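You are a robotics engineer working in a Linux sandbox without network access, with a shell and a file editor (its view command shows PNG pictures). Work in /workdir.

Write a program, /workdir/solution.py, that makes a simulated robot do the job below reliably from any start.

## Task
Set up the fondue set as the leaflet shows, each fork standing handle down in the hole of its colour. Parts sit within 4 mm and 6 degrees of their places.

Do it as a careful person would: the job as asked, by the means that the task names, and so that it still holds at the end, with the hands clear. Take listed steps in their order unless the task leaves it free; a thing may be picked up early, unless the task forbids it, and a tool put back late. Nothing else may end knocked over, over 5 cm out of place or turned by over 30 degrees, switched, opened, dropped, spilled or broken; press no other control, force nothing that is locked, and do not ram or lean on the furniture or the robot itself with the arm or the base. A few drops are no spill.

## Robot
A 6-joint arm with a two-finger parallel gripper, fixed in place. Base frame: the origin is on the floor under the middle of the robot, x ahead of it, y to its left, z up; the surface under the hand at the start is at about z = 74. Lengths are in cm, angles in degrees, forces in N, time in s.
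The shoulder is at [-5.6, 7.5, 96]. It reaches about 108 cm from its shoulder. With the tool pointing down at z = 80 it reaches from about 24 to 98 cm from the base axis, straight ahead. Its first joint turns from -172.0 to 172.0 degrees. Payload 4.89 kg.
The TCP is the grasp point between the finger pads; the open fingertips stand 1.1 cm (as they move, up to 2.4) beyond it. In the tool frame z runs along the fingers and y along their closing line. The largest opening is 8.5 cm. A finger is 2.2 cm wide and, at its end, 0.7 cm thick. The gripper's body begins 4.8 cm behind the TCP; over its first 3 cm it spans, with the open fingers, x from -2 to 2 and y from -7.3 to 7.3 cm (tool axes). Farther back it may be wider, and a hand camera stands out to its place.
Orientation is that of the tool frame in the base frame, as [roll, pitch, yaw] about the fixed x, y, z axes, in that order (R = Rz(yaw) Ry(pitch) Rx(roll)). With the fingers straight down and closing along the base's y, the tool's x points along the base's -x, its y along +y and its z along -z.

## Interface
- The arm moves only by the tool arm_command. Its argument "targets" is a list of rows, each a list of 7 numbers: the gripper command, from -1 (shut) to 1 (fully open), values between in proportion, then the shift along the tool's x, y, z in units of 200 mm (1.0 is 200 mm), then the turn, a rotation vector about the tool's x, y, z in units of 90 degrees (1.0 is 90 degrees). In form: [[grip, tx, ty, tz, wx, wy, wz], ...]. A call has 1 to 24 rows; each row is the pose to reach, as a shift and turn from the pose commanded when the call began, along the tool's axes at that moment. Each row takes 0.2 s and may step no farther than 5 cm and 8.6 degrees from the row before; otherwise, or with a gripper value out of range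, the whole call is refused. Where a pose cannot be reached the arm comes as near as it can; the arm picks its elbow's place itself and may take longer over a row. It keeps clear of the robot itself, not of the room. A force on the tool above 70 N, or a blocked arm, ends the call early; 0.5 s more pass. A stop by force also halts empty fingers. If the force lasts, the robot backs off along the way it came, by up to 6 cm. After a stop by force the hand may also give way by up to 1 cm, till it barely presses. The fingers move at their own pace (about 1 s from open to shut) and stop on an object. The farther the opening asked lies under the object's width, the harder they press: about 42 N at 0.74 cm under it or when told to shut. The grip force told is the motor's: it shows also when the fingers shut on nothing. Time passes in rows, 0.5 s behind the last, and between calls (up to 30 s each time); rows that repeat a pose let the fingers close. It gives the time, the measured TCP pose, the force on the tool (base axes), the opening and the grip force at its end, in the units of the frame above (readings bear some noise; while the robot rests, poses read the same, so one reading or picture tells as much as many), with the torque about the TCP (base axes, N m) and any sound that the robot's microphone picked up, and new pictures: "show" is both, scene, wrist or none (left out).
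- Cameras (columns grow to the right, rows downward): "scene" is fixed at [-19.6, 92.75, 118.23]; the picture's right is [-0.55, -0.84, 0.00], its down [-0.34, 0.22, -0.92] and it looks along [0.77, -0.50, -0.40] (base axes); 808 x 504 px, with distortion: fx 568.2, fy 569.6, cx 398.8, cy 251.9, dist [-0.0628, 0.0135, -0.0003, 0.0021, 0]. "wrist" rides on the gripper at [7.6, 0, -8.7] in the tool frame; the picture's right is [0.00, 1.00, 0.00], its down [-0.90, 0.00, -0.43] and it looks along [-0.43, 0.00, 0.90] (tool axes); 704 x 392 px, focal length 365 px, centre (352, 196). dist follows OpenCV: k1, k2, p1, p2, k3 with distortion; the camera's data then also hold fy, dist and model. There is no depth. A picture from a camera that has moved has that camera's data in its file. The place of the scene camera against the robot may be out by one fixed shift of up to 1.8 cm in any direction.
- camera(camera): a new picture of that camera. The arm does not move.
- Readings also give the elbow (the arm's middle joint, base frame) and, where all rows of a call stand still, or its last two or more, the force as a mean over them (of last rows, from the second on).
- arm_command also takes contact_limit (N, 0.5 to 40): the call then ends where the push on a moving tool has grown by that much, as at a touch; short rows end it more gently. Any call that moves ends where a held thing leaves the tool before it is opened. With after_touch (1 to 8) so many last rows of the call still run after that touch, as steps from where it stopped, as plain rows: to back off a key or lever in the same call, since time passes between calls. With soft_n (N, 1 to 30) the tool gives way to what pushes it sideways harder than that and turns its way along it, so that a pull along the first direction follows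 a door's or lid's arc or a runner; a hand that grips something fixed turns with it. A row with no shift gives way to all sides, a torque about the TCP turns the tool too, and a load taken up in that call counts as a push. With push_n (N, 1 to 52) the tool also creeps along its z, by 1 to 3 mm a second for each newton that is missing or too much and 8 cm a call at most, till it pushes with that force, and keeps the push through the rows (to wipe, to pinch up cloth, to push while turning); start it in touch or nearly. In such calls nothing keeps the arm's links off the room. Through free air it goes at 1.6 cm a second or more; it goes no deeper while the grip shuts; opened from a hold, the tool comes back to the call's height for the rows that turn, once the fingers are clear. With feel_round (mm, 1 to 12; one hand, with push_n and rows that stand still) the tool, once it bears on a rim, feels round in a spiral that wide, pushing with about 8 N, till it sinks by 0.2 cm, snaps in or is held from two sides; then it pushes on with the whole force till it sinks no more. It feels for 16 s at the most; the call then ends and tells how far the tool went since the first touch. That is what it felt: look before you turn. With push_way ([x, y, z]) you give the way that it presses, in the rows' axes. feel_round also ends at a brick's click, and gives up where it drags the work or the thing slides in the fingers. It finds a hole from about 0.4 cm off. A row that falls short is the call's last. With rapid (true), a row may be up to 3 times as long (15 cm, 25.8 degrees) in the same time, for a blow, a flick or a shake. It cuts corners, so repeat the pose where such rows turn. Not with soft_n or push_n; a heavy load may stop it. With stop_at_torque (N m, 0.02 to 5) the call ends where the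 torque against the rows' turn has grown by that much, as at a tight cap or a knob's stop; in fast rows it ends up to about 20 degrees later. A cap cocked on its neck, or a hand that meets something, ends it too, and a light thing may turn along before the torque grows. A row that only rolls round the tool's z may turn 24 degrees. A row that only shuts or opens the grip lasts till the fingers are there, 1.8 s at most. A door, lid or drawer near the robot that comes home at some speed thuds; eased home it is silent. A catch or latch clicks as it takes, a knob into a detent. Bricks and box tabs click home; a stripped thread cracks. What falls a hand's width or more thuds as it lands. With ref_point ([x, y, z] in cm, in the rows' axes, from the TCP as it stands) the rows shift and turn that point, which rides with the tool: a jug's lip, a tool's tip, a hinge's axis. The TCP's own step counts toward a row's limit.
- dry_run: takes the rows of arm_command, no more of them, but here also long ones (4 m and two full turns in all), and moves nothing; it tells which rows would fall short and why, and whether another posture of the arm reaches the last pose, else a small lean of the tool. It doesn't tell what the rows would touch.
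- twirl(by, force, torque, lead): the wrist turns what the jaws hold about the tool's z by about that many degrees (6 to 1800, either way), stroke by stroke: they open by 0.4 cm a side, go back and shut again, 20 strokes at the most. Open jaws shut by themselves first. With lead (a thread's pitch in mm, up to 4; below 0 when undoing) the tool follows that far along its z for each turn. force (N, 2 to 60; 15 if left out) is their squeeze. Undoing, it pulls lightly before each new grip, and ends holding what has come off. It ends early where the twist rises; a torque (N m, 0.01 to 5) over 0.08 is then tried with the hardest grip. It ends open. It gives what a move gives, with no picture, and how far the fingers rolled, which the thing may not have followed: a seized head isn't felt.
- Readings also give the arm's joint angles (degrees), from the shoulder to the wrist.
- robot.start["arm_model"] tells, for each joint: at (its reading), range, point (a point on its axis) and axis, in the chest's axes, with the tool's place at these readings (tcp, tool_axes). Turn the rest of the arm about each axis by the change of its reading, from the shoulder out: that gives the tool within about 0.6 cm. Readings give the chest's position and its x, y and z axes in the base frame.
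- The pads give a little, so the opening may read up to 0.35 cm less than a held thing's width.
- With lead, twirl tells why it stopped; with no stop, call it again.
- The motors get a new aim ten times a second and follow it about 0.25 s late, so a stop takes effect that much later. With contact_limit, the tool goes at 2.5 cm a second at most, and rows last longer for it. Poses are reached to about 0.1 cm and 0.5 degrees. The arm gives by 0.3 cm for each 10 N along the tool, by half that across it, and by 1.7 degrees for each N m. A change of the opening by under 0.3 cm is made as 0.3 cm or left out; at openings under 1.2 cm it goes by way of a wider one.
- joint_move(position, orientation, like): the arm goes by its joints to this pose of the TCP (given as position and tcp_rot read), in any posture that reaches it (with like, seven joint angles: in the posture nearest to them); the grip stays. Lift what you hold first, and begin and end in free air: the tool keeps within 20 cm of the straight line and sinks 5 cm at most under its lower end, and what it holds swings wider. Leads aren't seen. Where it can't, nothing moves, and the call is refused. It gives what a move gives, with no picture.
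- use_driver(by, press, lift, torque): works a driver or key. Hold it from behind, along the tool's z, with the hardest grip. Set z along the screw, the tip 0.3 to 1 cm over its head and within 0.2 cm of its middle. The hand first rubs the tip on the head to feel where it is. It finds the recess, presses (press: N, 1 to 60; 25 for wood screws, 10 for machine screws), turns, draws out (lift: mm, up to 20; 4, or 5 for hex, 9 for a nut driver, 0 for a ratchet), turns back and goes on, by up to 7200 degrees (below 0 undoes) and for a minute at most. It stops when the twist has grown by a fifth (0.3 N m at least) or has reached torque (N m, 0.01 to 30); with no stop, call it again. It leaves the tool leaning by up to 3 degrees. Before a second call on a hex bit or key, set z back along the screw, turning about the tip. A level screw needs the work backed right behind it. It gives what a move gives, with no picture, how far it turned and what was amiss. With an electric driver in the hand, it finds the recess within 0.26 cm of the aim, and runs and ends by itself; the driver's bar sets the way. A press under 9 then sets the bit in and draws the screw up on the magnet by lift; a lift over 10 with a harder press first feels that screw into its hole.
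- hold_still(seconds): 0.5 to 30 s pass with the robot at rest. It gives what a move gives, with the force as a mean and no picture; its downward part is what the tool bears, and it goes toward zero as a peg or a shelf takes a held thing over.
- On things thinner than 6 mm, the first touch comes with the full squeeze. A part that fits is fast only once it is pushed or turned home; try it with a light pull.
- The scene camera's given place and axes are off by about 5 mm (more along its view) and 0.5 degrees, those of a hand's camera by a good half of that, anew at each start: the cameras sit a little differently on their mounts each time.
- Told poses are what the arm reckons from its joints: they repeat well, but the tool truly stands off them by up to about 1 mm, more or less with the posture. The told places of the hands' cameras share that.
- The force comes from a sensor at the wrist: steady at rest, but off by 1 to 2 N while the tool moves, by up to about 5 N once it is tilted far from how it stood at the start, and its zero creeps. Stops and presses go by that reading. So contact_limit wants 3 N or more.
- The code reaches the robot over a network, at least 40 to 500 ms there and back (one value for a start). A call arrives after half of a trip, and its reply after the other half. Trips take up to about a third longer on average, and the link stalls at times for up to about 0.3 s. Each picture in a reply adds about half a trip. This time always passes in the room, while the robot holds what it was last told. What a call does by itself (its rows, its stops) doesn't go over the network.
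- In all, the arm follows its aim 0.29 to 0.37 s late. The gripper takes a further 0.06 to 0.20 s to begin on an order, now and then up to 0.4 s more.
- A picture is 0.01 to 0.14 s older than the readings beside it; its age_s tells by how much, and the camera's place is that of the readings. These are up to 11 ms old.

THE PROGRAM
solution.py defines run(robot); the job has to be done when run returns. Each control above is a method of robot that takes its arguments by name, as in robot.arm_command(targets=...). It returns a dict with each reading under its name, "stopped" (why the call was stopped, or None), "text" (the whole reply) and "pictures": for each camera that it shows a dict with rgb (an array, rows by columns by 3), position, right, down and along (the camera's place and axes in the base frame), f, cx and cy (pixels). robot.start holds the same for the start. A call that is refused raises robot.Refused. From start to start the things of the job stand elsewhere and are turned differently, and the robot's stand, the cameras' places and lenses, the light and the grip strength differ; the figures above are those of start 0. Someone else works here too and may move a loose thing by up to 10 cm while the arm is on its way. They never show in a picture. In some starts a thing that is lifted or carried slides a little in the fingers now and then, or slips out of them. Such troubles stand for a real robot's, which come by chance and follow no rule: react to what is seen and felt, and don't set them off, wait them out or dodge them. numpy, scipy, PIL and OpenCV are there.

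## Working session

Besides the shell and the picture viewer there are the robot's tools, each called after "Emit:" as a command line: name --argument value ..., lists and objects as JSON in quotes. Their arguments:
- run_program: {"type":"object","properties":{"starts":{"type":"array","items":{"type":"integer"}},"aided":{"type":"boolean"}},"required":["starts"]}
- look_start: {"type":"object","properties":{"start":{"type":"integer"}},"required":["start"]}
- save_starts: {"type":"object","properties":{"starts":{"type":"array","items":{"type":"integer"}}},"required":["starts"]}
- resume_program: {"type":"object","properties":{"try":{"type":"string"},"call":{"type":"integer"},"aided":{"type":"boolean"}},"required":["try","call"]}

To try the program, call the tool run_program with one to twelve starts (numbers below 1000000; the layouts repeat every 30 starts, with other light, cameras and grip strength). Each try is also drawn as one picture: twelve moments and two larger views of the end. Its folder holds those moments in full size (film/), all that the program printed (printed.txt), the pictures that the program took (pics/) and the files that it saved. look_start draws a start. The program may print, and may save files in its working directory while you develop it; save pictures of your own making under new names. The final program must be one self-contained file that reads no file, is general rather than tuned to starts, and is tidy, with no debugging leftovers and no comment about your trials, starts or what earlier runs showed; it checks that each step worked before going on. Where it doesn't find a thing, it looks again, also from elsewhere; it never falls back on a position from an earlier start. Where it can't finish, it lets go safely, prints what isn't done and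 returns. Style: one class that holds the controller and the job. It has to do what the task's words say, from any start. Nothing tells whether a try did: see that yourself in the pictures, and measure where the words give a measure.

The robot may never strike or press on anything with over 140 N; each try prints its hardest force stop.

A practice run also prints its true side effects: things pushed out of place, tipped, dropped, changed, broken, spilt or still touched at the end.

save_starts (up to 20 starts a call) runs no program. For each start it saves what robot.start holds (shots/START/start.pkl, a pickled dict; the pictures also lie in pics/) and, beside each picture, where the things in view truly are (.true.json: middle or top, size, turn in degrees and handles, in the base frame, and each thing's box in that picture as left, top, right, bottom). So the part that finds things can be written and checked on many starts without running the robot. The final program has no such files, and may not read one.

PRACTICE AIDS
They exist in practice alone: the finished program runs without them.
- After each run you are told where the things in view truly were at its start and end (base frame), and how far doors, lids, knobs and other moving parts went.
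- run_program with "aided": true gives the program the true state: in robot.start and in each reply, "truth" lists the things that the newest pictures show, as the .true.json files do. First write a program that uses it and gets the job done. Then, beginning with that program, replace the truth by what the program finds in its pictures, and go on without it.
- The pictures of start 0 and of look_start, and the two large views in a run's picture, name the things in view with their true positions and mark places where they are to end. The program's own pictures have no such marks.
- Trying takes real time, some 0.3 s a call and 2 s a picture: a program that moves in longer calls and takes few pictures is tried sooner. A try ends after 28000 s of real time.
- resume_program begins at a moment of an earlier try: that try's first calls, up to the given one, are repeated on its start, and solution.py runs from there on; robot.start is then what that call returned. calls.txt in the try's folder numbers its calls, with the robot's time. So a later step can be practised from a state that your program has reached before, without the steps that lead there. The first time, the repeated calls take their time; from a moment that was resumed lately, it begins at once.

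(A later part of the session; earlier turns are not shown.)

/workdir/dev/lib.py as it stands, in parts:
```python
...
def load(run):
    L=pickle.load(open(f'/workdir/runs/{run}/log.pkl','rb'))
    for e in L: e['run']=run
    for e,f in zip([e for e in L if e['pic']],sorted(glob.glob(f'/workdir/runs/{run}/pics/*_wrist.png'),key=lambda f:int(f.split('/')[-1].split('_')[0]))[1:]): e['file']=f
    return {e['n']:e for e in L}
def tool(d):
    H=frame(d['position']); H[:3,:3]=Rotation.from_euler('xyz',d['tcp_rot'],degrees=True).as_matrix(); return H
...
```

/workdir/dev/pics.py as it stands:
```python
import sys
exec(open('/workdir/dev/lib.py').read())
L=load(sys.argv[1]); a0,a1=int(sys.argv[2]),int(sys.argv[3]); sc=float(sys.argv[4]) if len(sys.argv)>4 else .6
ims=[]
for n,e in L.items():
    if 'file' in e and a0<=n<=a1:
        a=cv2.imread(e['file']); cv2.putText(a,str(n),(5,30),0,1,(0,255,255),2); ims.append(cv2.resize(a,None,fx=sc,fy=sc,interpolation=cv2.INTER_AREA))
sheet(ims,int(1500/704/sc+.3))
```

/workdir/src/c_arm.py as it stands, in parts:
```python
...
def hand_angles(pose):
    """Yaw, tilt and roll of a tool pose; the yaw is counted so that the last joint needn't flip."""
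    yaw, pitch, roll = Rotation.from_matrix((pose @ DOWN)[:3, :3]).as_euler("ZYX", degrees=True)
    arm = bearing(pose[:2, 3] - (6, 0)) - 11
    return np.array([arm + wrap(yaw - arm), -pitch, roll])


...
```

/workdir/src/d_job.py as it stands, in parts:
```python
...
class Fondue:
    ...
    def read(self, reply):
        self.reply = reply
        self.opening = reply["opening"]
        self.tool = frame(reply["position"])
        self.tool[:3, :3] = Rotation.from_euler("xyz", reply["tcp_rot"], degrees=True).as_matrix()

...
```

```bash
cd /workdir && cat dev/brief.sh dev/show.sh dev/build.sh dev/tl.py dev/lib.py dev/ed.py; ls dev; ls runs | tail -8; sh dev/brief.sh 017_start22 | grep -v "STOP pick.*changed b" | grep -v "carry it slipped" | tail -70
```

```text
# recovery trace
for r in "$@"; do echo "#### $r"; grep -E '^(==|DROP|SETBACK|HUNT|END|Trace|  File|[A-Za-z]*Error)|LIES| grip |STOP (pick|insert>app)' runs/$r/out.txt | awk '/^==/{if($2$3!=last){h=$0;last=$2$3;show=0}else{show=1};next} /^(SETBACK|HUNT|END|Trace)/{show=1} show{if(h){print h;h=""};print}' | grep -v 'TEST DROP' | sed 's/pick>sight>//; s/insert>approach>//; s/  */ /g; s/array//g; s/stopped in row//' | cut -c1-200; done
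# compact trace
grep -vE 'hunt  m|guesses detect|track_board BOARD|STOP insert stopped|survey|calibrate|spot detect|find_board>track' runs/$1/out.txt | sed 's/pick>sight>//; s/insert>approach>//; s/  */ /g' | cut -c1-${2:-200}
cd /workdir; cat src/a_head.py src/b_vision.py src/c_arm.py src/d_job.py > solution.py
[ "$1" = final ] || sed "s/@DROPS@/\"$1\".split()/; s/@SEED@/${2:-0}/" dev/tail.py >> solution.py; python -c "import solution"
exec(open('/workdir/dev/lib.py').read())
steps={p.name:p for p in leaflet()}
def test(run,last,name,point=None,k=3,half=110):
    L=load(run); ds=[L[n] for n in L if n<=last and 'file' in L[n]][-k:]; vs=[mk(d) for d in ds]; p=steps[name]
    ts=[t for t in ds[-1]['truth'] if t['name']==tname(name)]
    if point is None: point=np.r_[np.array(max(ts,key=lambda t:t['tilt'])['centre'][:2])+(1,-1),76.5]
    t=time.time(); R=locate(vs,p.fallen,np.array(point),(45,135) if p.rod else (0,90),74); print(run,last,'time %.0f'%(time.time()-t),[(t['centre'],t['tilt'],t['yaw']) for t in ts])
    for r in R[[0,1,5,12,19]]: print('   ',np.array([match(v,p.fallen,r) for v in vs]),apply(r,p.height/2*UP)[0],'%.0f %.0f'%(lean(r),bearing(r[:2,2])))
    return [cv2.resize(draw(d,v,[(p.fallen,R[0],(0,255,0))],2,(*project(v,middle(p,R[0])),half)),(440,440)) for d,v in zip(ds,vs)]
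if __name__=='__main__':
    ims=test('013_start6',29,'candle cup')+test('011_start16',106,"leg 1")+test('011_start16',113,'leg 1')+test('011_start16',168,'ring',half=150)
    sheet(ims,3)
import pickle,glob,time,sys
exec(''.join(open('/workdir/src/'+f).read() for f in ('a_head.py','b_vision.py','c_arm.py')))
np.set_printoptions(precision=2,suppress=True,linewidth=200)
def load(run):
    L=pickle.load(open(f'/workdir/runs/{run}/log.pkl','rb'))
    for e in L: e['run']=run
    for e,f in zip([e for e in L if e['pic']],sorted(glob.glob(f'/workdir/runs/{run}/pics/*_wrist.png'),key=lambda f:int(f.split('/')[-1].split('_')[0]))[1:]): e['file']=f
    return {e['n']:e for e in L}
def tool(d):
    H=frame(d['position']); H[:3,:3]=Rotation.from_euler('xyz',d['tcp_rot'],degrees=True).as_matrix(); return H
def rgb(d): return cv2.imread(d['file'])[...,::-1].copy()
def mk(d):
    H=tool(d); return make_view(dict(d['pic'],rgb=rgb(d)),H@d['mount'],H,d['opening'])
def draw(d,v,items,sc=1,crop=None):
    a=cv2.resize(rgb(d)[...,::-1],None,fx=sc,fy=sc,interpolation=cv2.INTER_CUBIC).copy()
    for part,pose,col in items:
        px,n,f=trace(v,part,pose)
        for p,ok in zip(px[f],sample(v.free,px[f])):
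            cv2.circle(a,tuple(np.clip((p+.5)*sc-.5,-1e4,1e4).round().astype(int).tolist()),1,col if ok>.5 else (255,0,255),-1)
    if crop is not None:
        c=(np.array(crop[:2])*sc).astype(int); h=int(crop[2]*sc); a=cv2.copyMakeBorder(a,2*h,2*h,2*h,2*h,0)[c[1]+h:c[1]+3*h,c[0]+h:c[0]+3*h].copy()
    cv2.putText(a,str(d['n']),(5,16),0,0.55,(0,255,255),2)
    return a
def sheet(ims,cols,f='/tmp/a.png'):
    ims=list(ims)
    while len(ims)%cols: ims.append(ims[0]*0)
    cv2.imwrite(f,np.vstack([np.hstack(ims[i:i+cols]) for i in range(0,len(ims),cols)]))
def tname(n): return {'ring': 'pot ring', 'pot': 'fondue pot'}.get(n, 'stand leg' if 'leg' in n else n.replace(' fork', ' fondue fork'))
def truth(d,name,near=None):
    name=tname(name); ts=[t for t in d['truth'] if t['name']==name]
    if not ts: return None
    t=min(ts,key=lambda t:np.linalg.norm(np.array(t['centre'][:2])-(d['position'][:2] if near is None else near[:2])))
    c=np.array(t['centre'],float); y=t['yaw']
    if 'board' in name: return frame(c-3.0*heading(y)+1.4*UP,(0,0,y))
    if 'fork' in name and t['tilt']>45: return frame(c+9.6*heading(y),(0,0,y))@frame(turn=(0,-90,0))
    if name=='fondue pot': c=c+2.4*heading(y)
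    return frame(c-t['size'][2]/2*UP,(0,0,y))
def sub(f,a,b):
    s=open(f).read(); assert s.count(a)==1,(a,s.count(a)); open(f,'w').write(s.replace(a,b))
def between(f,a,b,new):
    s=open(f).read(); i=s.index(a); j=s.index(b,i); open(f,'w').write(s[:i]+new+s[j:])
A,B,C,D,T='src/a_head.py','src/b_vision.py','src/c_arm.py','src/d_job.py','dev/tail.py'
base.py
brief.sh
build.sh
cal.pkl
colours.py
dims.py
dims2.py
dims3.py
ed.py
fitboard.py
fitparts.py
fix.pkl
ik.py
legs.pkl
legset.py
lib.py
ml.py
mont.py
pics.py
proto.py
proto2.py
show.sh
t1.py
t2.py
t3.py
t4.py
tail.py
tg.py
th.py
tl.py
tlegs.py
v0.py
014_start6
015_start18
015_start2
016_start18
016_start19
017_start21
017_start22
017_start24
#### 017_start22
== candle cup t 43.6 # 10
 LIES [(([-28.4, -13.6, -1.6]), 0)]
HUNT #27 [19.93 57.48 75.8 ] 0.94 [0.94 0.96 0.96] err [0.02 0. 0.08] lean 0.4/0 yaw -158.7/-26.0 lean 0 to 102 9s
 #27 grip hand [36. -0. -0.] in part [0. 0. 3.] rel 0
== tea light t 153.6 # 42
 LIES [(([-4.3, -1.6, 0.8]), 0)]
HUNT #63 [45.75 49.59 78.09] 0.92 [0.89 0.94 0.93] err [-0.03 -0.01 0.06] lean 0.7/0 yaw 85.6/-32.0 lean 1 to -13 6s
 #63 grip hand [-19. -1. -0.] in part [0. 0. 3.3] rel 0
== ring t 424.5 # 136
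 LIES [(([-16.3, 5.4, -1.4]), 9)]
HUNT #153 [41.78 63.03 75.22] 0.85 [0.82 0.87 0.85] err [-0.09 0.01 -0.02] lean 9.3/9 yaw 75.7/-45.0 lean 9 to -4 17s
 #153 grip hand [-45. -7. -6.] in part [-4.9 2.8 2.5] rel 0
== pot t 544.7 # 170
 LIES [(([-0.8, 0. , 9.5]), 26)]
HUNT #191 [50.55 47.41 86.52] 0.78 [0.83 0.76 0.76] err [-2.31 -0.04 2.22] lean 90.3/26 yaw -130.1/-44.0 lean 90 to 50 10s
HUNT #194 [48.66 47.04 89.78] 0.86 [0.91 0.83 0.84] err [-1.94 -0.31 2.25] lean 89.4/26 yaw -128.0/-44.0 lean 89 to 52 10s
SETBACK pot #194 pick>grip_for it lies so that it can't be gripped
 LIES [(([-0.8, 0. , 9.5]), 26)]
HUNT #202 [50.5 47.35 86.51] 0.76 [0.78 0.89 0.59] err [ 0.03 0.05 -0.09] lean 25.3/26 yaw -44.4/-44.0 lean 25 to 138 9s
 #202 grip hand [ 46. 1. -25.] in part [ 5.4 -0. 6.4] rel 0
== blue fork t 729.0 # 219
 LIES [(([24.5, -6.2, -1.2]), 86)]
HUNT #237 [65.91 22.31 75.94] 0.59 [0.53 0.64 0.63] err [ 0.04 0.02 -0.05] lean 85.9/86 yaw -59.2/-153.0 lean 86 to 121 9s
 #237 grip hand [-59. 21. 0.] in part [1.4 0. 6.5] rel 65
SETBACK blue fork #241 pick the fingers met something
 LIES [(([24.5, -6.2, -1.2]), 86)]
HUNT #249 [65.86 22.26 76.18] 0.58 [0.55 0.65 0.64] err [0.04 0.01 0.02] lean 85.3/86 yaw -59.1/-153.0 lean 85 to 121 10s
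 #249 grip hand [-59. 20. -0.] in part [1.4 0. 5.5] rel 65
SETBACK blue fork #253 pick the fingers met something
 LIES [(([24.5, -6.2, -1.1]), 86)]
HUNT #261 [66.09 22.04 75.69] 0.55 [0.51 0.65 0.66] err [ 0.06 0.05 -0.07] lean 86.5/86 yaw -59.3/-153.0 lean 87 to 121 10s
 #277 grip hand [-59. 22. 0.] in part [1.4 0. 6.5] rel 65
SETBACK blue fork #281 pick the fingers met something
 LIES [(([24.6, -6.2, -1.2]), 86)]
HUNT #289 [65.94 22.27 76.01] 0.51 [0.47 0.61 0.66] err [0.05 0.03 0.08] lean 85.4/86 yaw -59.4/-153.0 lean 85 to 121 10s
 #305 grip hand [-59. 20. 0.] in part [1.4 0. 5.5] rel 65
SETBACK blue fork #309 pick the fingers met something
 LIES [(([24.5, -6.2, -1.1]), 86)]
HUNT #317 [66.12 22.02 75.83] 0.52 [0.53 0.66 0.64] err [ 0.02 0.06 -0.01] lean 86.1/86 yaw -59.3/-153.0 lean 86 to 121 10s
 #333 grip hand [-59. -24. -0.] in part [1.5 0. 4.5] rel 110
SETBACK blue fork #337 pick the fingers met something
== yellow fork t 1251.5 # 339
 LIES [(([28.1, -6.9, -0.5]), 81)]
HUNT #356 [70.56 22.24 76.01] 0.68 [0.66 0.69 0.73] err [-0. 0.05 0.04] lean 81.1/81 yaw -14.1/-113.0 lean 81 to 166 10s
 #356 grip hand [-14. 16. -0.] in part [1.4 0. 6.5] rel 65
== red fork t 1364.0 # 371
 LIES [(([ 33.6, -11.6, -0.6]), 87)]
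HUNT #388 [69.78 19.88 75.76] 0.70 [0.78 0.6 0.71] err [-0.02 -0.03 -0.01] lean 88.2/87 yaw 47.7/-46.0 lean 88 to -132 10s
 #388 grip hand [48. 23. -0.] in part [1.4 0. 6.5] rel 65
SETBACK red fork #391 pick the fingers met something
 LIES [(([ 33.6, -11.6, -0.6]), 87)]
HUNT #399 [69.8 19.95 75.85] 0.69 [0.77 0.62 0.73] err [ 0.04 0.01 -0.01] lean 88.3/87 yaw 47.6/-46.0 lean 88 to -132 10s
 #399 grip hand [48. 23. 0.] in part [1.4 0. 5.5] rel 65
END t 1523.3 calls 415 cpu 215.699537657
```

```bash
cd /workdir && python dev/pics.py 017_start22 234 242 1; grep -n "STOP\|blue fork" runs/017_start22/out.txt | sed -n 1,200p | tail -32 | cut -c1-260; cat dev/tail.py
```

```text
351:  #319 pick>sight>leads>guesses detect blue fork 0.56[68.4 18.2] 0.44[64.1 24.8] 0.31[64.8 23.4] 0.22[65.7 25.4] 0.2s
352:  #319 pick>sight>leads>guesses detect blue fork 0.56[68.4 18.2] 0.44[64.1 24.8] 0.31[64.8 23.4] 0.22[65.7 25.4] 0.2s
354:  #320 pick>sight>leads>guesses detect blue fork 0.42[63.7 25.5] 0.35[67.5 18.8] 0.27[64.8 26.2] 0.24[61.7 26.7] 0.2s
355:  #320 pick>sight>leads>guesses detect blue fork 0.42[63.7 25.5] 0.35[67.5 18.8] 0.27[64.8 26.2] 0.24[61.7 26.7] 0.2s
357:  #321 pick>sight>leads>guesses detect blue fork  0.0s
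358:  #321 pick>sight>leads>guesses detect blue fork  0.0s
360:  #322 pick>sight>leads>guesses detect blue fork 0.56[68.1 18. ] 0.45[64.2 24.9] 0.30[64.6 23.4] 0.20[66.3 24.1] 0.2s
361:  #322 pick>sight>leads>guesses detect blue fork 0.56[68.1 18. ] 0.45[64.2 24.9] 0.30[64.6 23.4] 0.20[66.3 24.1] 0.2s
363:  #323 pick>sight>leads>guesses detect blue fork  0.0s
364:  #323 pick>sight>leads>guesses detect blue fork  0.0s
366:  #324 pick>sight>leads>guesses detect blue fork 0.47[68.5 18.5] 0.45[64.3 24.9] 0.40[65.1 23.7] 0.08[67.6 19.6] 0.2s
367:  #324 pick>sight>leads>guesses detect blue fork 0.47[68.5 18.5] 0.45[64.3 24.9] 0.40[65.1 23.7] 0.08[67.6 19.6] 0.2s
369:  #326 pick>sight>leads>guesses detect blue fork  0.0s
370:  #326 pick>sight>leads>guesses detect blue fork  0.0s
372:  #328 pick>sight>leads>guesses detect blue fork 0.23[69.3 16.1] 0.23[64.5 22.2] 0.23[67.7 15.4] 0.22[66.  22.9] 0.2s
373:  #328 pick>sight>leads>guesses detect blue fork 0.23[69.3 16.1] 0.23[64.5 22.2] 0.23[67.7 15.4] 0.22[66.  22.9] 0.2s
375:  #329 pick>sight>leads>guesses detect blue fork 0.55[67.2 18.3] 0.36[65.2 25.9] 0.32[63.6 25.4] 0.29[64.9 24. ] 0.2s
376:  #329 pick>sight>leads>guesses detect blue fork 0.55[67.2 18.3] 0.36[65.2 25.9] 0.32[63.6 25.4] 0.29[64.9 24. ] 0.2s
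378:  #330 pick>sight>leads>guesses detect blue fork  0.0s
379:  #330 pick>sight>leads>guesses detect blue fork  0.0s
381:  #333 pick>sight>leads>guesses detect blue fork  0.0s
382:  #333 pick>sight>leads>guesses detect blue fork  0.0s
386:  #337 STOP pick stopped in row 5: the force on the tool changed by [66.8  21.09 79.19] F [0.1, 2.0, 1.8] op 2.86
387:SETBACK blue fork #337 pick the fingers met something
392:  #344 STOP pick stopped in row 10: the force on the tool changed b [68.19 22.33 78.43] F [0.2, 1.0, 1.0] op 2.86
394:  #348 STOP insert>approach>carry TEST DROP the held thing left the tool [68.23 22.24 83.03] F [-0.2, -1.9, -0.9] op 1.9
411:  #367 STOP insert stopped in row 24: the force on the tool changed b [59.63 38.69 81.09] F [-0.1, 3.5, 2.0] op 1.16
420:  #376 STOP pick stopped in row 11: the force on the tool changed b [64.39 20.61 78.23] F [0.6, 1.0, 0.5] op 2.75
422:  #380 STOP insert>approach>carry TEST DROP the held thing left the tool [64.46 20.61 82.91] F [1.2, 0.1, -1.0] op 1.9
436:  #391 STOP pick stopped in row 9: the force on the tool changed by [68.14 18.16 78.78] F [1.0, -0.2, -0.4] op 2.89
450:  #402 STOP pick stopped in row 11: the force on the tool changed b [69.05 19.09 78.23] F [0.9, 0.6, -0.3] op 2.75
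454:  #410 STOP insert stopped in row 24: the force on the tool changed b [56.75 34.57 80.6 ] F [0.0, 4.2, 1.4] op 1.16


# ---- development wrapper
import pickle, sys, time, traceback, zlib
np.set_printoptions(precision=2, suppress=True, linewidth=220)
OUT = open('out.txt', 'w'); LOG = []; CUR = ['']; FF = [None]
DROPS = @DROPS@
def P(*a): print(*a, file=OUT, flush=True)
def stack():
    f = sys._getframe(); names = []
    while f:
        if f.f_code.co_name in Fondue.__dict__ and 'self' in f.f_locals: names.append(f.f_code.co_name)
        f = f.f_back
    return '>'.join(n for n in names[::-1][1:] if n not in ('accomplish', 'put', 'move'))
class Spy:
    def __init__(s, r):
        s.r = r; s.start = r.start; s.Refused = r.Refused; s.n = 0; s.F = None; s.drop = None; s.dropped = set()
        s.rng = np.random.default_rng(zlib.crc32(np.array(r.start['pictures']['wrist']['position']).tobytes()) + @SEED@)
    def __getattr__(s, name):
        def call(**k):
            F = s.F; where = stack(); fake = False
            if s.drop is not None and F.held:
                rows = k['targets']
                if s.drop < len(rows):
                    rows = [list(r) for r in rows[:s.drop + 3]]
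                    while len(rows) < s.drop + 3: rows.append(list(rows[-1]))
                    for r in rows[s.drop:]: r[0] = 2 * (F.held.width + 0.8) / 8.5 - 1
                    k['targets'] = rows[-24:]; fake = True; s.drop = None
                else: s.drop -= len(rows)
            d = getattr(s.r, name)(**k); s.n += 1
            if fake: d = dict(d, stopped='TEST DROP the held thing left the tool')
            e = {a: b for a, b in d.items() if a not in ('pictures', 'text')}
            e.update(n=s.n, where=where, mount=F.mount, board=F.board, hold=F.hold, held=F.held.name if F.held else None, cur=CUR[0],
                     poses={p.name: p.pose for p in F.steps}, pic={a: b for a, b in d.get('pictures', {}).get('wrist', {}).items() if a != 'rgb'})
            LOG.append(e)
            if d['stopped'] or 'out of reach' in d['text']: P('  #%d STOP' % s.n, where, (d['stopped'] or 'REACH '+d['text'].split('out of reach')[1][40:140].replace('\n',' '))[:50 if d['stopped'] else 110], np.array(d['position']), 'F', d['force'], 'op', d['opening'])
            return d
        return call
def tru(F, part):
    nm = {'ring': 'pot ring', 'pot': 'fondue pot'}.get(part.name, 'stand leg' if 'leg' in part.name else part.name.replace(' fork', ' fondue fork'))
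    return [t for t in F.reply.get('truth', []) if t['name'] == nm]
def cmp(F, part, pose):
    ts = tru(F, part)
    if not ts or pose is None: return ''
    c = apply(pose, (-2.4 if part.name == 'pot' else 0, 0, part.height / 2))[0]; t = min(ts, key=lambda t: np.linalg.norm(c - t['centre']))
    return 'err %s lean %.1f/%s yaw %.1f/%s' % (c - t['centre'], lean(pose), t['tilt'], bearing(pose[:2, 0]) if lean(pose) < 45 else bearing(-pose[:2, 2]), t['yaw'])
_search = search
def search(views, part, pose, spread, axes=None, **k):
    t = time.process_time(); r = _search(views, part, pose, spread, axes, **k); A = pose if axes is None else axes; D = inverse(A) @ r @ inverse(pose) @ A; F = FF[0]
    p = [s for s in F.steps if s.name == CUR[0]]
    P('  #%d' % F.robot.n, stack(), 'BOARD' if part is BOARD else '', 'm', np.array([match(v, part, r) for v in views]), 'e %.2f %.0f' % edge_match(views[-1], part, r), 'd', D[:3, 3], Rotation.from_matrix(D[:3, :3]).as_rotvec(degrees=True).round(1), cmp(F, p[0], r) if p and part is not BOARD else '')
    return r
_detect = detect
def detect(view, part, rest, *a, **k):
    t = time.process_time(); r = _detect(view, part, rest, *a, **k); F = FF[0]
    P('  #%d' % F.robot.n, stack(), 'detect', ([s.name for s in F.steps if part is s.waiting or part is s.fallen] + ['other'])[0], ' '.join('%.2f%s' % (m, p[:2, 3].round(1)) for m, p in r[:4]), '%.1fs' % (time.process_time() - t)); return r
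def hook(name, after=None, before=None):
    f = getattr(Fondue, name)
    def g(self, *a, **k):
        if before: before(self, *a)
        r = f(self, *a, **k)
        if after: after(self, r, *a)
        return r
    setattr(Fondue, name, g)
def b_put(F, part): CUR[0] = part.name; P('==', part.name, 't', F.reply['time'], '#', F.robot.n)
hook('put', before=b_put)
hook('calibrate', after=lambda F, r: P('CAL', F.board[:3, 3], bearing(F.board[:2, 0]), F.mount[:3, 3], [(np.array(t['centre']) - 3 * heading(t['yaw']), t['yaw']) for t in F.reply.get('truth', []) if 'board' in t['name']]))
def b_rel(F, *a):
    if F.held: pose = F.tool @ F.hold; P('  #%d release' % F.robot.n, 'in board', (inverse(F.board) @ pose)[:3, 3] - F.held.seat[:3, 3], 'lean %.1f' % lean(pose), 'tool', hand_angles(F.tool), 'turn %.0f' % wrap(hand_angles(F.tool)[0] - bearing(F.board[:2, 0])), 'F', F.reply['force'])
hook('release', before=b_rel)
_hunt = Fondue.hunt
def hunt(F, part, point):
    t = time.process_time(); r = sorted(_hunt(F, part, point), key=lambda e: -e[0])
    P('HUNT #%d' % F.robot.n, point, '%.2f' % r[0][0] if r else 'NONE', np.array([match(v, r[0][1], r[0][2]) for v in r[0][3]]) if r else '', cmp(F, part, r[0][2]) if r else '', 'lean %.0f to %.0f' % (lean(r[0][2]), bearing(r[0][2][:2, 2])) if r else '', '%.0fs' % (time.process_time() - t))
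    return r
Fondue.hunt = hunt
def a_grip(F, r, part): P('  #%d grip' % F.robot.n, 'hand', hand_angles(part.pose @ r).round(), 'in part', r[:3, 3].round(1), 'rel %.0f' % lean(r @ DOWN))
hook('grip_for', after=a_grip)
def a_fb(F, r):
    p = [s for s in F.steps if s.name == CUR[0]]
    if p and not F.held: P('  LIES', [(apply(inverse(F.board), t['centre'])[0].round(1), t['tilt']) for t in tru(F, p[0]) if t['tilt'] > 3 or 'leg' not in t['name']])
hook('find_board', after=a_fb)
def b_move(F, *goals):
    s = F.robot
    if F.held and stack().endswith('approach>carry') and any(d in F.held.name for d in DROPS) and F.held.name not in s.dropped:
        s.dropped.add(F.held.name); s.drop = int(s.rng.integers(len(goals))); P('DROP planned at', s.drop, 'of', len(goals))
hook('move', before=b_move)
def init(s, *a): P('SETBACK', CUR[0], '#%d' % FF[0].robot.n, stack(), *a); Exception.__init__(s, *a)
Setback.__init__ = init
if DROPS:
    _acc = Fondue.accomplish
    Fondue.accomplish = lambda F, part: _acc(F, part) or 'fork' in part.name or 'cup' in part.name or 'tea' in part.name or 'pot' in part.name
def run(robot):
    spy = Spy(robot); F = Fondue(spy); spy.F = F; FF[0] = F
    try: F.work()
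    except BaseException: P(traceback.format_exc()); raise
    finally:
        P('END t', F.reply['time'], 'calls', spy.n, 'cpu', time.process_time()); pickle.dump(LOG, open('log.pkl', 'wb'))
```

View /tmp/a.png

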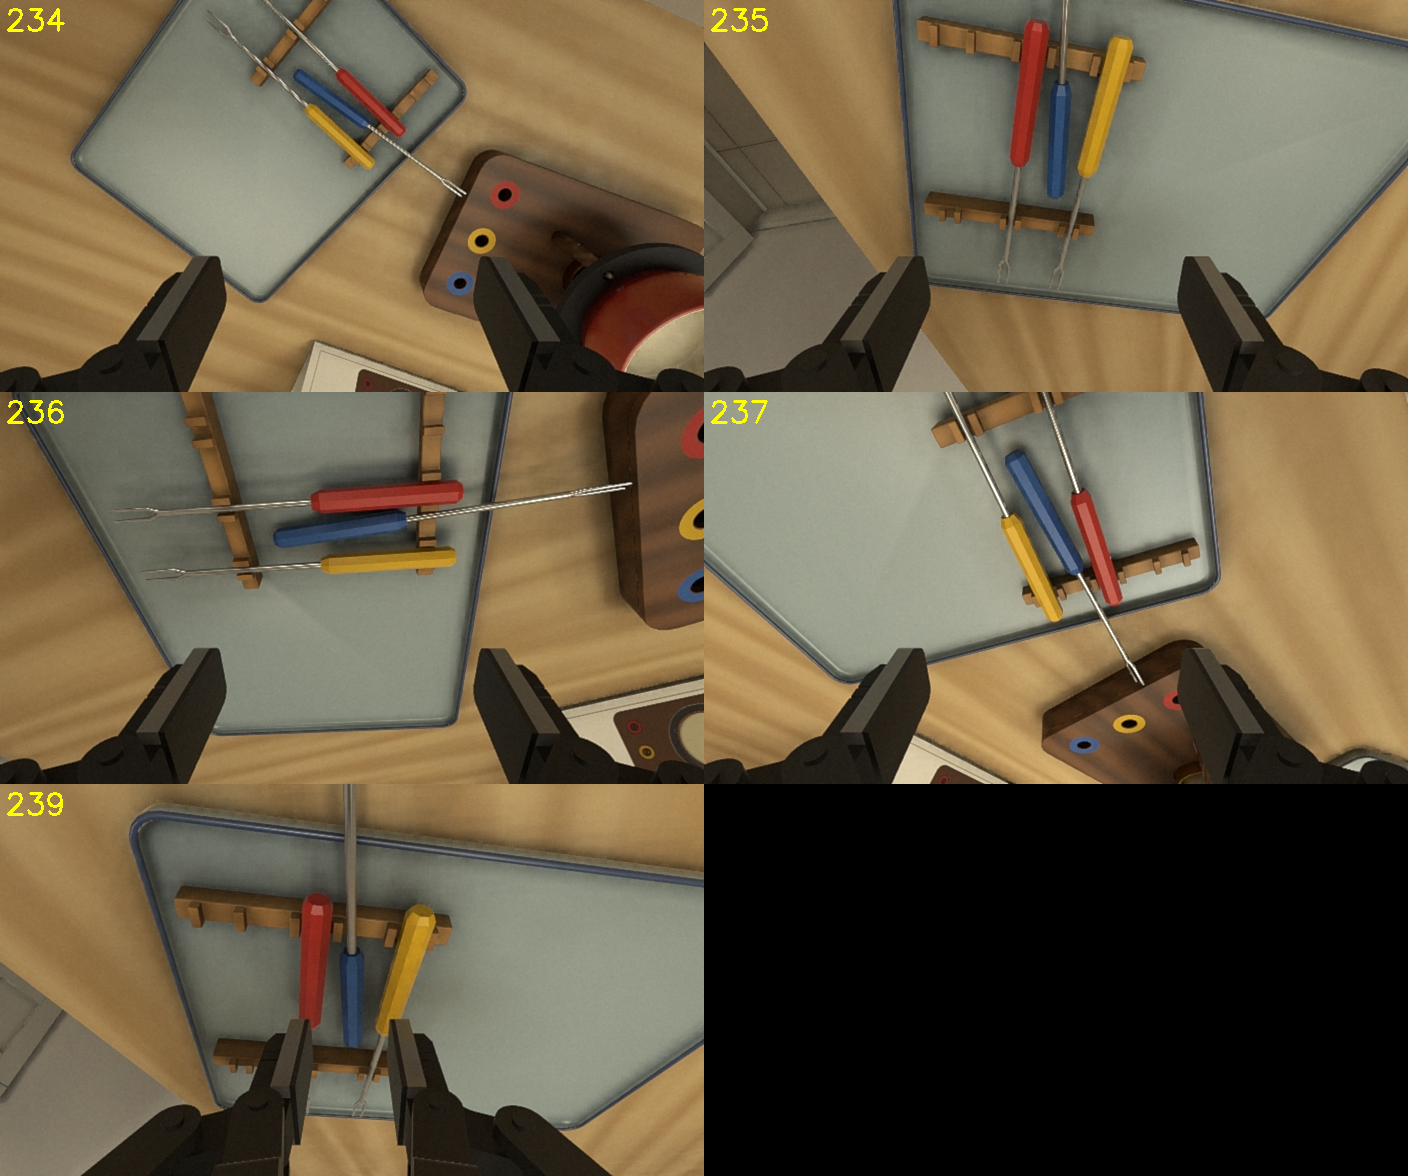

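```bash
cd /workdir && ls runs | head -30; ls start0/pics; python - <<'E'
import cv2
a=cv2.imread('start0/pics/000_wrist.png'); print(a.shape)
E
python dev/pics.py 017_start22 1 12 0.7
```

```text
003_start0
004_start23
005_start1
005_start10
005_start20
006_start10
007_start0
007_start1
007_start3
007_start4
008_start11
008_start12
008_start13
008_start14
008_start15
008_start16
008_start17
008_start5
008_start7
008_start9
009_start12
010_start13
010_start16
010_start5
010_start9
011_start16
011_start6
011_start8
012_start6
012_start8
000_scene.json
000_scene.png
000_wrist.json
000_wrist.png
(392, 704, 3)
```

View /tmp/a.png

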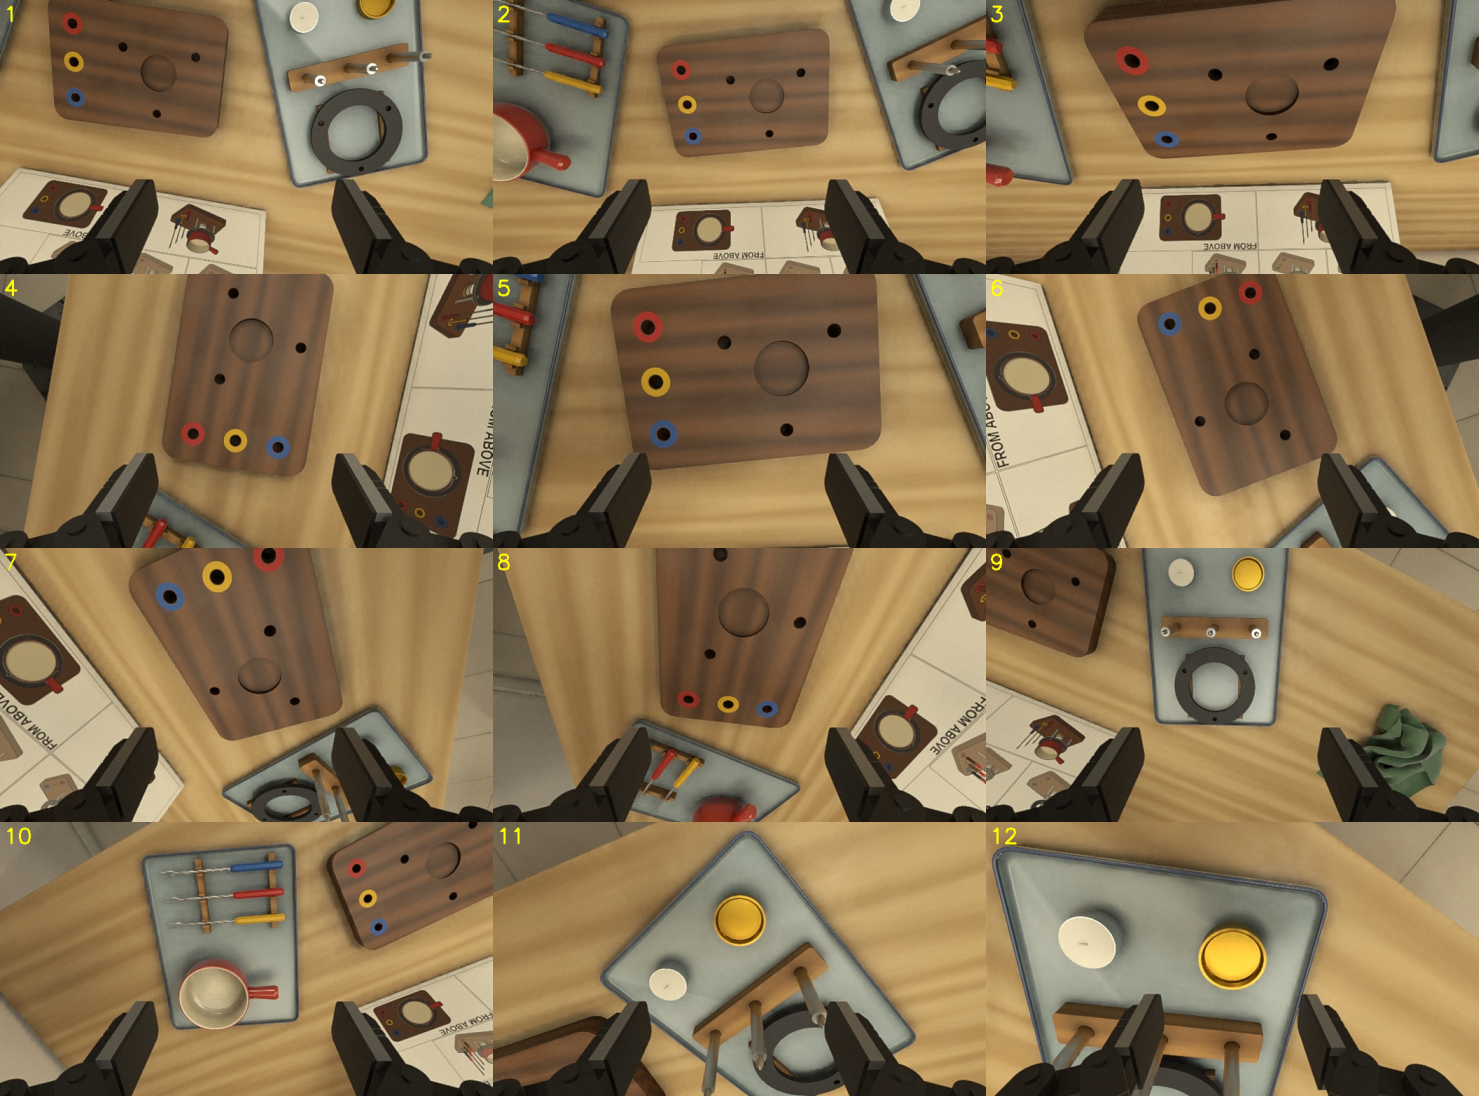

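```bash
cd /workdir && ls; ls runs/003_start0 runs/003_start0/pics | head -40; ls shots | head -40 | tr '\n' ' '
```

```text
dev
out.txt
pics
runs
shots
solution.py
src
start0
runs/003_start0:
calls.txt
film
film.png
log.pkl
pics
printed.txt
solution.py

runs/003_start0/pics:
000_scene.json
000_scene.png
000_wrist.json
000_wrist.png
001_scene.json
001_scene.png
001_wrist.json
001_wrist.png
002_scene.json
002_scene.png
002_wrist.json
002_wrist.png
004_wrist.json
004_wrist.png
007_wrist.json
007_wrist.png
008_wrist.json
008_wrist.png
009_wrist.json
009_wrist.png
012_wrist.json
012_wrist.png
014_wrist.json
014_wrist.png
015_wrist.json
015_wrist.png
016_wrist.json
016_wrist.png
0 1 10 11 12 13 14 15 16 17 18 19 2 20 21 22 23 24 25 26 27 28 29 3 4 5 6 7 8 9 
```

```bash
cd /workdir && python - <<'E'
import cv2,glob,numpy as np
fs=sorted(glob.glob('runs/003_start0/pics/*_wrist.png'))[:12]
ims=[cv2.putText(cv2.resize(cv2.imread(f),None,fx=.6,fy=.6),f.split('/')[-1][:3],(5,16),0,.55,(0,255,255),2) for f in fs]
while len(ims)%3: ims.append(ims[0]*0)
cv2.imwrite('/tmp/a.png',np.vstack([np.hstack(ims[i:i+3]) for i in range(0,len(ims),3)]))
E
ls pics | head -20; ls /tmp/*.png
```

```text
/tmp/a.png
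/tmp/leaf.png
/tmp/m.png
/tmp/m2.png
/tmp/sc0.png
/tmp/sc1.png
/tmp/sc2.png
/tmp/sc3.png
/tmp/sc4.png
/tmp/z.png
```

View /tmp/a.png

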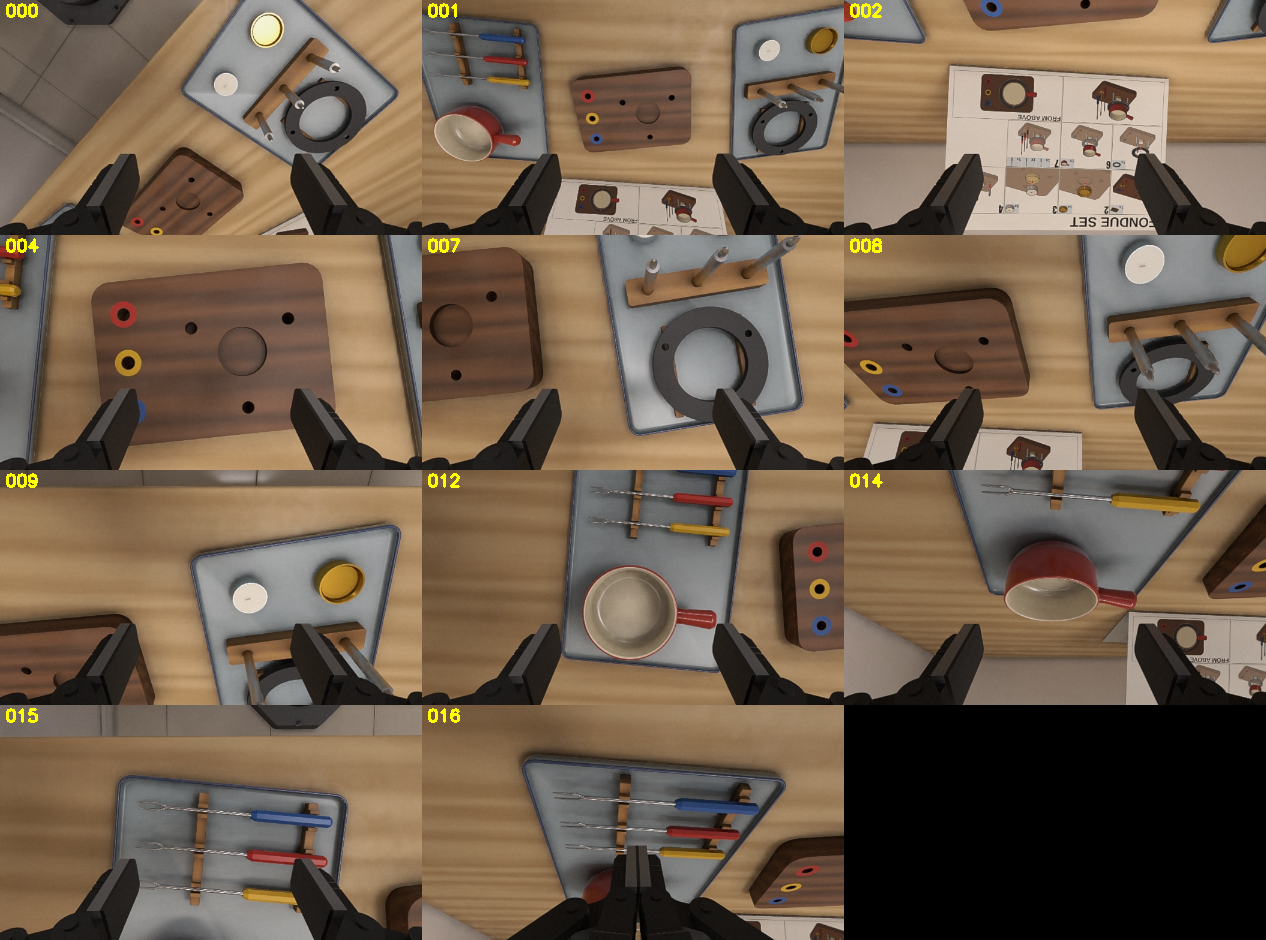

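View /tmp/leaf.png

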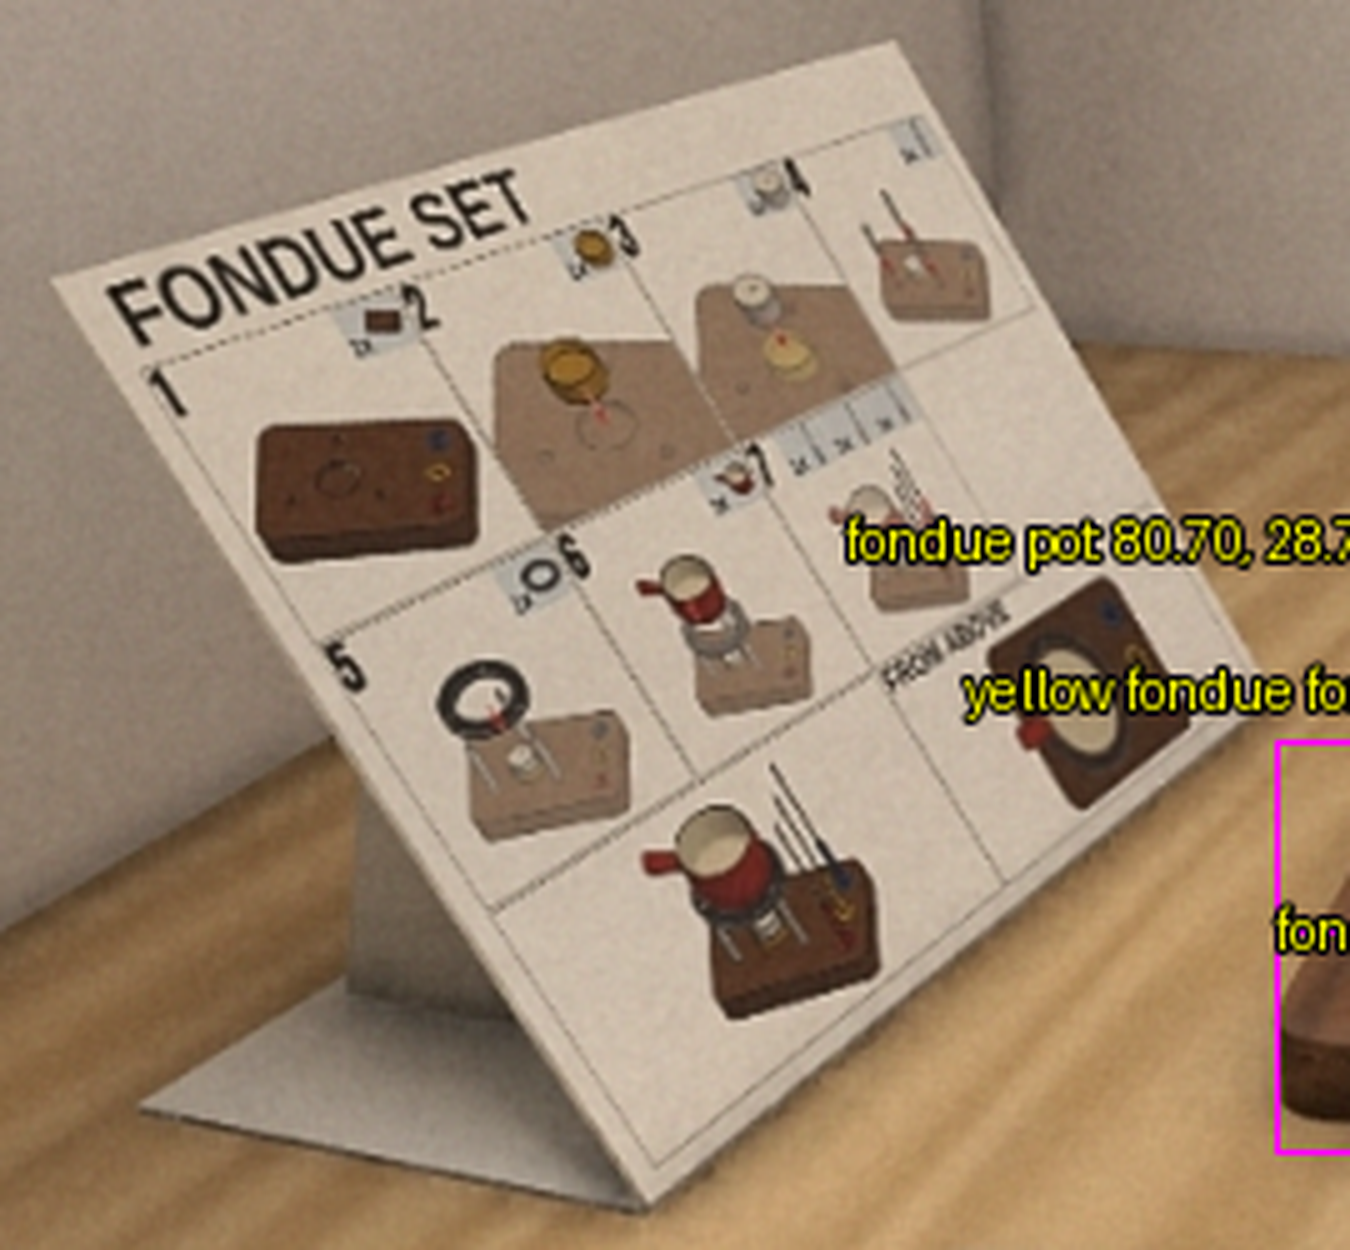

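```bash
cd /workdir && grep -h "STOP" runs/01[1-7]*/out.txt | grep -v "force on the tool\|left the tool" | cut -c1-220; python - <<'E'
exec(open('/workdir/dev/lib.py').read())
import glob,os
for r in sorted(glob.glob('runs/01[1-7]*')):
    r=os.path.basename(r)
    try: L=load(r)
    except Exception as e: continue
    for n,d in L.items():
        if d['stopped'] and ('robot' in d['stopped'] or 'block' in d['stopped']):
            H=tool(d); w=H[:3,3]-24.2*H[:3,2]
            print(r,n,d['where'],d['stopped'][:150],H[:3,3],hand_angles(H).round(),'wrist',w, np.hypot(*w[:2]).round(),d['joint angles'] if 'joint angles' in d else d.get('joint_angles'))
E
```

```text
  #178 STOP pick>sight>leads>gaze>travel REACH [  8.91  36.19 108.42] F [0.9, -0.3, -0.1] op 8.5
  #196 STOP pick>sight>leads>gaze>travel REACH [  8.92  36.22 108.58] F [0.8, 0.5, -0.3] op 8.5
  #214 STOP pick>sight>leads>gaze>travel REACH [  8.75  36.29 108.47] F [0.9, 0.1, -0.8] op 8.5
  #232 STOP pick>sight>leads>gaze>travel REACH [  8.73  36.35 108.36] F [0.1, 0.5, -0.3] op 8.5
  #250 STOP pick>sight>leads>gaze>travel REACH [  8.82  36.4  108.36] F [0.3, 0.5, -0.6] op 8.5
  #237 STOP recover>put_back>carry REACH [73.02 46.31 83.92] F [0.5, 0.0, -4.7] op 1.16
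  #239 STOP recover>release REACH [73.34 45.79 84.24] F [0.6, -0.2, -4.4] op 2.83
  #354 STOP recover>put_back>carry REACH [70.28 42.52 92.9 ] F [0.9, -0.3, -4.3] op 1.16
  #356 STOP recover>release REACH [70.51 42.14 92.92] F [0.8, -0.2, -4.2] op 2.83
  #373 STOP approach>carry REACH [73.52 39.37 91.61] F [-0.7, -0.2, -1.1] op 1.16
  #486 STOP recover>put_back>carry REACH [67.95 38.94 94.67] F [0.7, -0.2, -4.6] op 1.16
  #488 STOP recover>release REACH [68.06 38.81 94.77] F [0.3, -0.2, -4.6] op 2.83
  #505 STOP approach>carry REACH [73.1  35.67 90.83] F [-0.8, -0.9, -1.9] op 1.16
  #528 STOP approach>carry REACH [73.1  35.66 91.03] F [-1.2, -0.6, -1.6] op 1.16
  #548 STOP approach>carry REACH [73.02 35.79 90.88] F [-0.5, -0.3, -1.8] op 1.16
  #571 STOP approach>carry REACH [73.09 35.7  90.8 ] F [-0.6, -0.6, -1.6] op 1.16
  #594 STOP approach>carry REACH [73.17 35.53 90.72] F [-0.6, -0.2, -1.4] op 1.16
  #249 STOP recover>put_back>carry REACH [65.63 48.92 83.84] F [0.3, 1.2, 4.4] op 1.16
  #251 STOP recover>release REACH [65.84 48.66 83.91] F [1.0, 1.0, 4.8] op 2.84
  #258 STOP pick>travel REACH [73.61 44.51 97.88] F [0.0, 0.8, 2.7] op 2.81
  #260 STOP recover>release REACH [73.77 44.16 98.49] F [-0.3, -0.1, 1.8] op 2.81
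  #277 STOP approach>carry REACH [70.67 46.04 84.04] F [-0.3, 1.0, 1.1] op 1.16
  #283 STOP is_seated>gaze>travel REACH [73.69 44.37 95.98] F [0.7, 0.1, 2.3] op 8.52
  #285 STOP recover>release REACH [73.84 44.14 96.48] F [-0.6, 0.4, 2.3] op 8.52
  #286 STOP is_seated>gaze>travel REACH [73.68 44.02 97.17] F [-0.2, -0.5, 3.3] op 8.52
  #288 STOP recover>release REACH [73.91 43.71 97.69] F [0.0, 0.5, 2.1] op 8.52
  #397 STOP recover>put_back>carry REACH [64.46 44.15 92.47] F [1.3, 1.4, 3.8] op 1.16
  #399 STOP recover>release REACH [64.64 43.9  92.61] F [1.3, 1.1, 5.1] op 2.84
  #512 STOP recover>put_back>carry REACH [62.94 39.39 95.51] F [1.3, 1.5, 4.5] op 1.16
  #514 STOP recover>release REACH [63.04 39.27 95.5 ] F [1.1, 1.9, 4.3] op 2.84
  #529 STOP approach>carry REACH [67.41 37.13 90.7 ] F [0.8, 1.3, 2.5] op 1.16
  #644 STOP recover>put_back>carry REACH [63.04 39.3  95.35] F [0.8, 1.6, 3.8] op 1.16
  #646 STOP recover>release REACH [63.12 39.18 95.48] F [0.8, 0.8, 4.6] op 2.84
  #27 STOP pick>sight>leads>gaze>travel REACH [ 12.59  35.94 107.87] F [-0.8, 0.4, 0.3] op 8.53
  #48 STOP pick>sight>leads>gaze>travel REACH [ 12.58  35.81 107.81] F [-0.7, -0.1, 0.2] op 8.53
  #69 STOP pick>sight>leads>gaze>travel REACH [ 12.46  35.92 107.89] F [-0.4, -0.1, 0.2] op 8.53
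  #87 STOP pick>sight>leads>gaze>travel REACH [ 12.68  35.85 107.85] F [-0.6, 0.2, -0.3] op 8.53
  #105 STOP pick>sight>leads>gaze>travel REACH [ 12.33  36.03 107.76] F [-0.3, 0.0, -0.1] op 8.53
  #126 STOP pick>sight>leads>gaze>travel REACH [ 12.29  36.04 107.84] F [-0.6, 0.2, -0.5] op 8.53
  #44 STOP pick>sight>leads>gaze>travel REACH time: 177.4
  #70 STOP pick>sight>leads>gaze>travel REACH time: 297.0
  #96 STOP pick>sight>leads>gaze>travel REACH time: 418.0
  #122 STOP pick>sight>leads>gaze>travel REACH time: 538.0
  #148 STOP pick>sight>leads>gaze>travel REACH time: 659.4
  #272 STOP pick>travel REACH 16 (row 16: the arm would meet the robot's body; short by 3.3 cm and 6.0 degrees) joints allow a tur [42.44 11.49 85.39] F [-0.5, -0.4, 2.2] op 2.77
  #281 STOP pick>travel REACH 15 (row 15: the arm would meet the robot's body; short by 2.7 cm and 5.0 degrees) joints allow a tur [43.2  12.07 84.99] F [-0.4, 0.1, 1.9] op 2.81
  #283 STOP recover>release REACH 2 (row 2: the arm would meet the robot's body; short by 1.1 cm and 0.0 degrees) joints allow a turn  [42.33 11.48 86.55] F [-0.7, -0.1, 0.9] op 2.81
```

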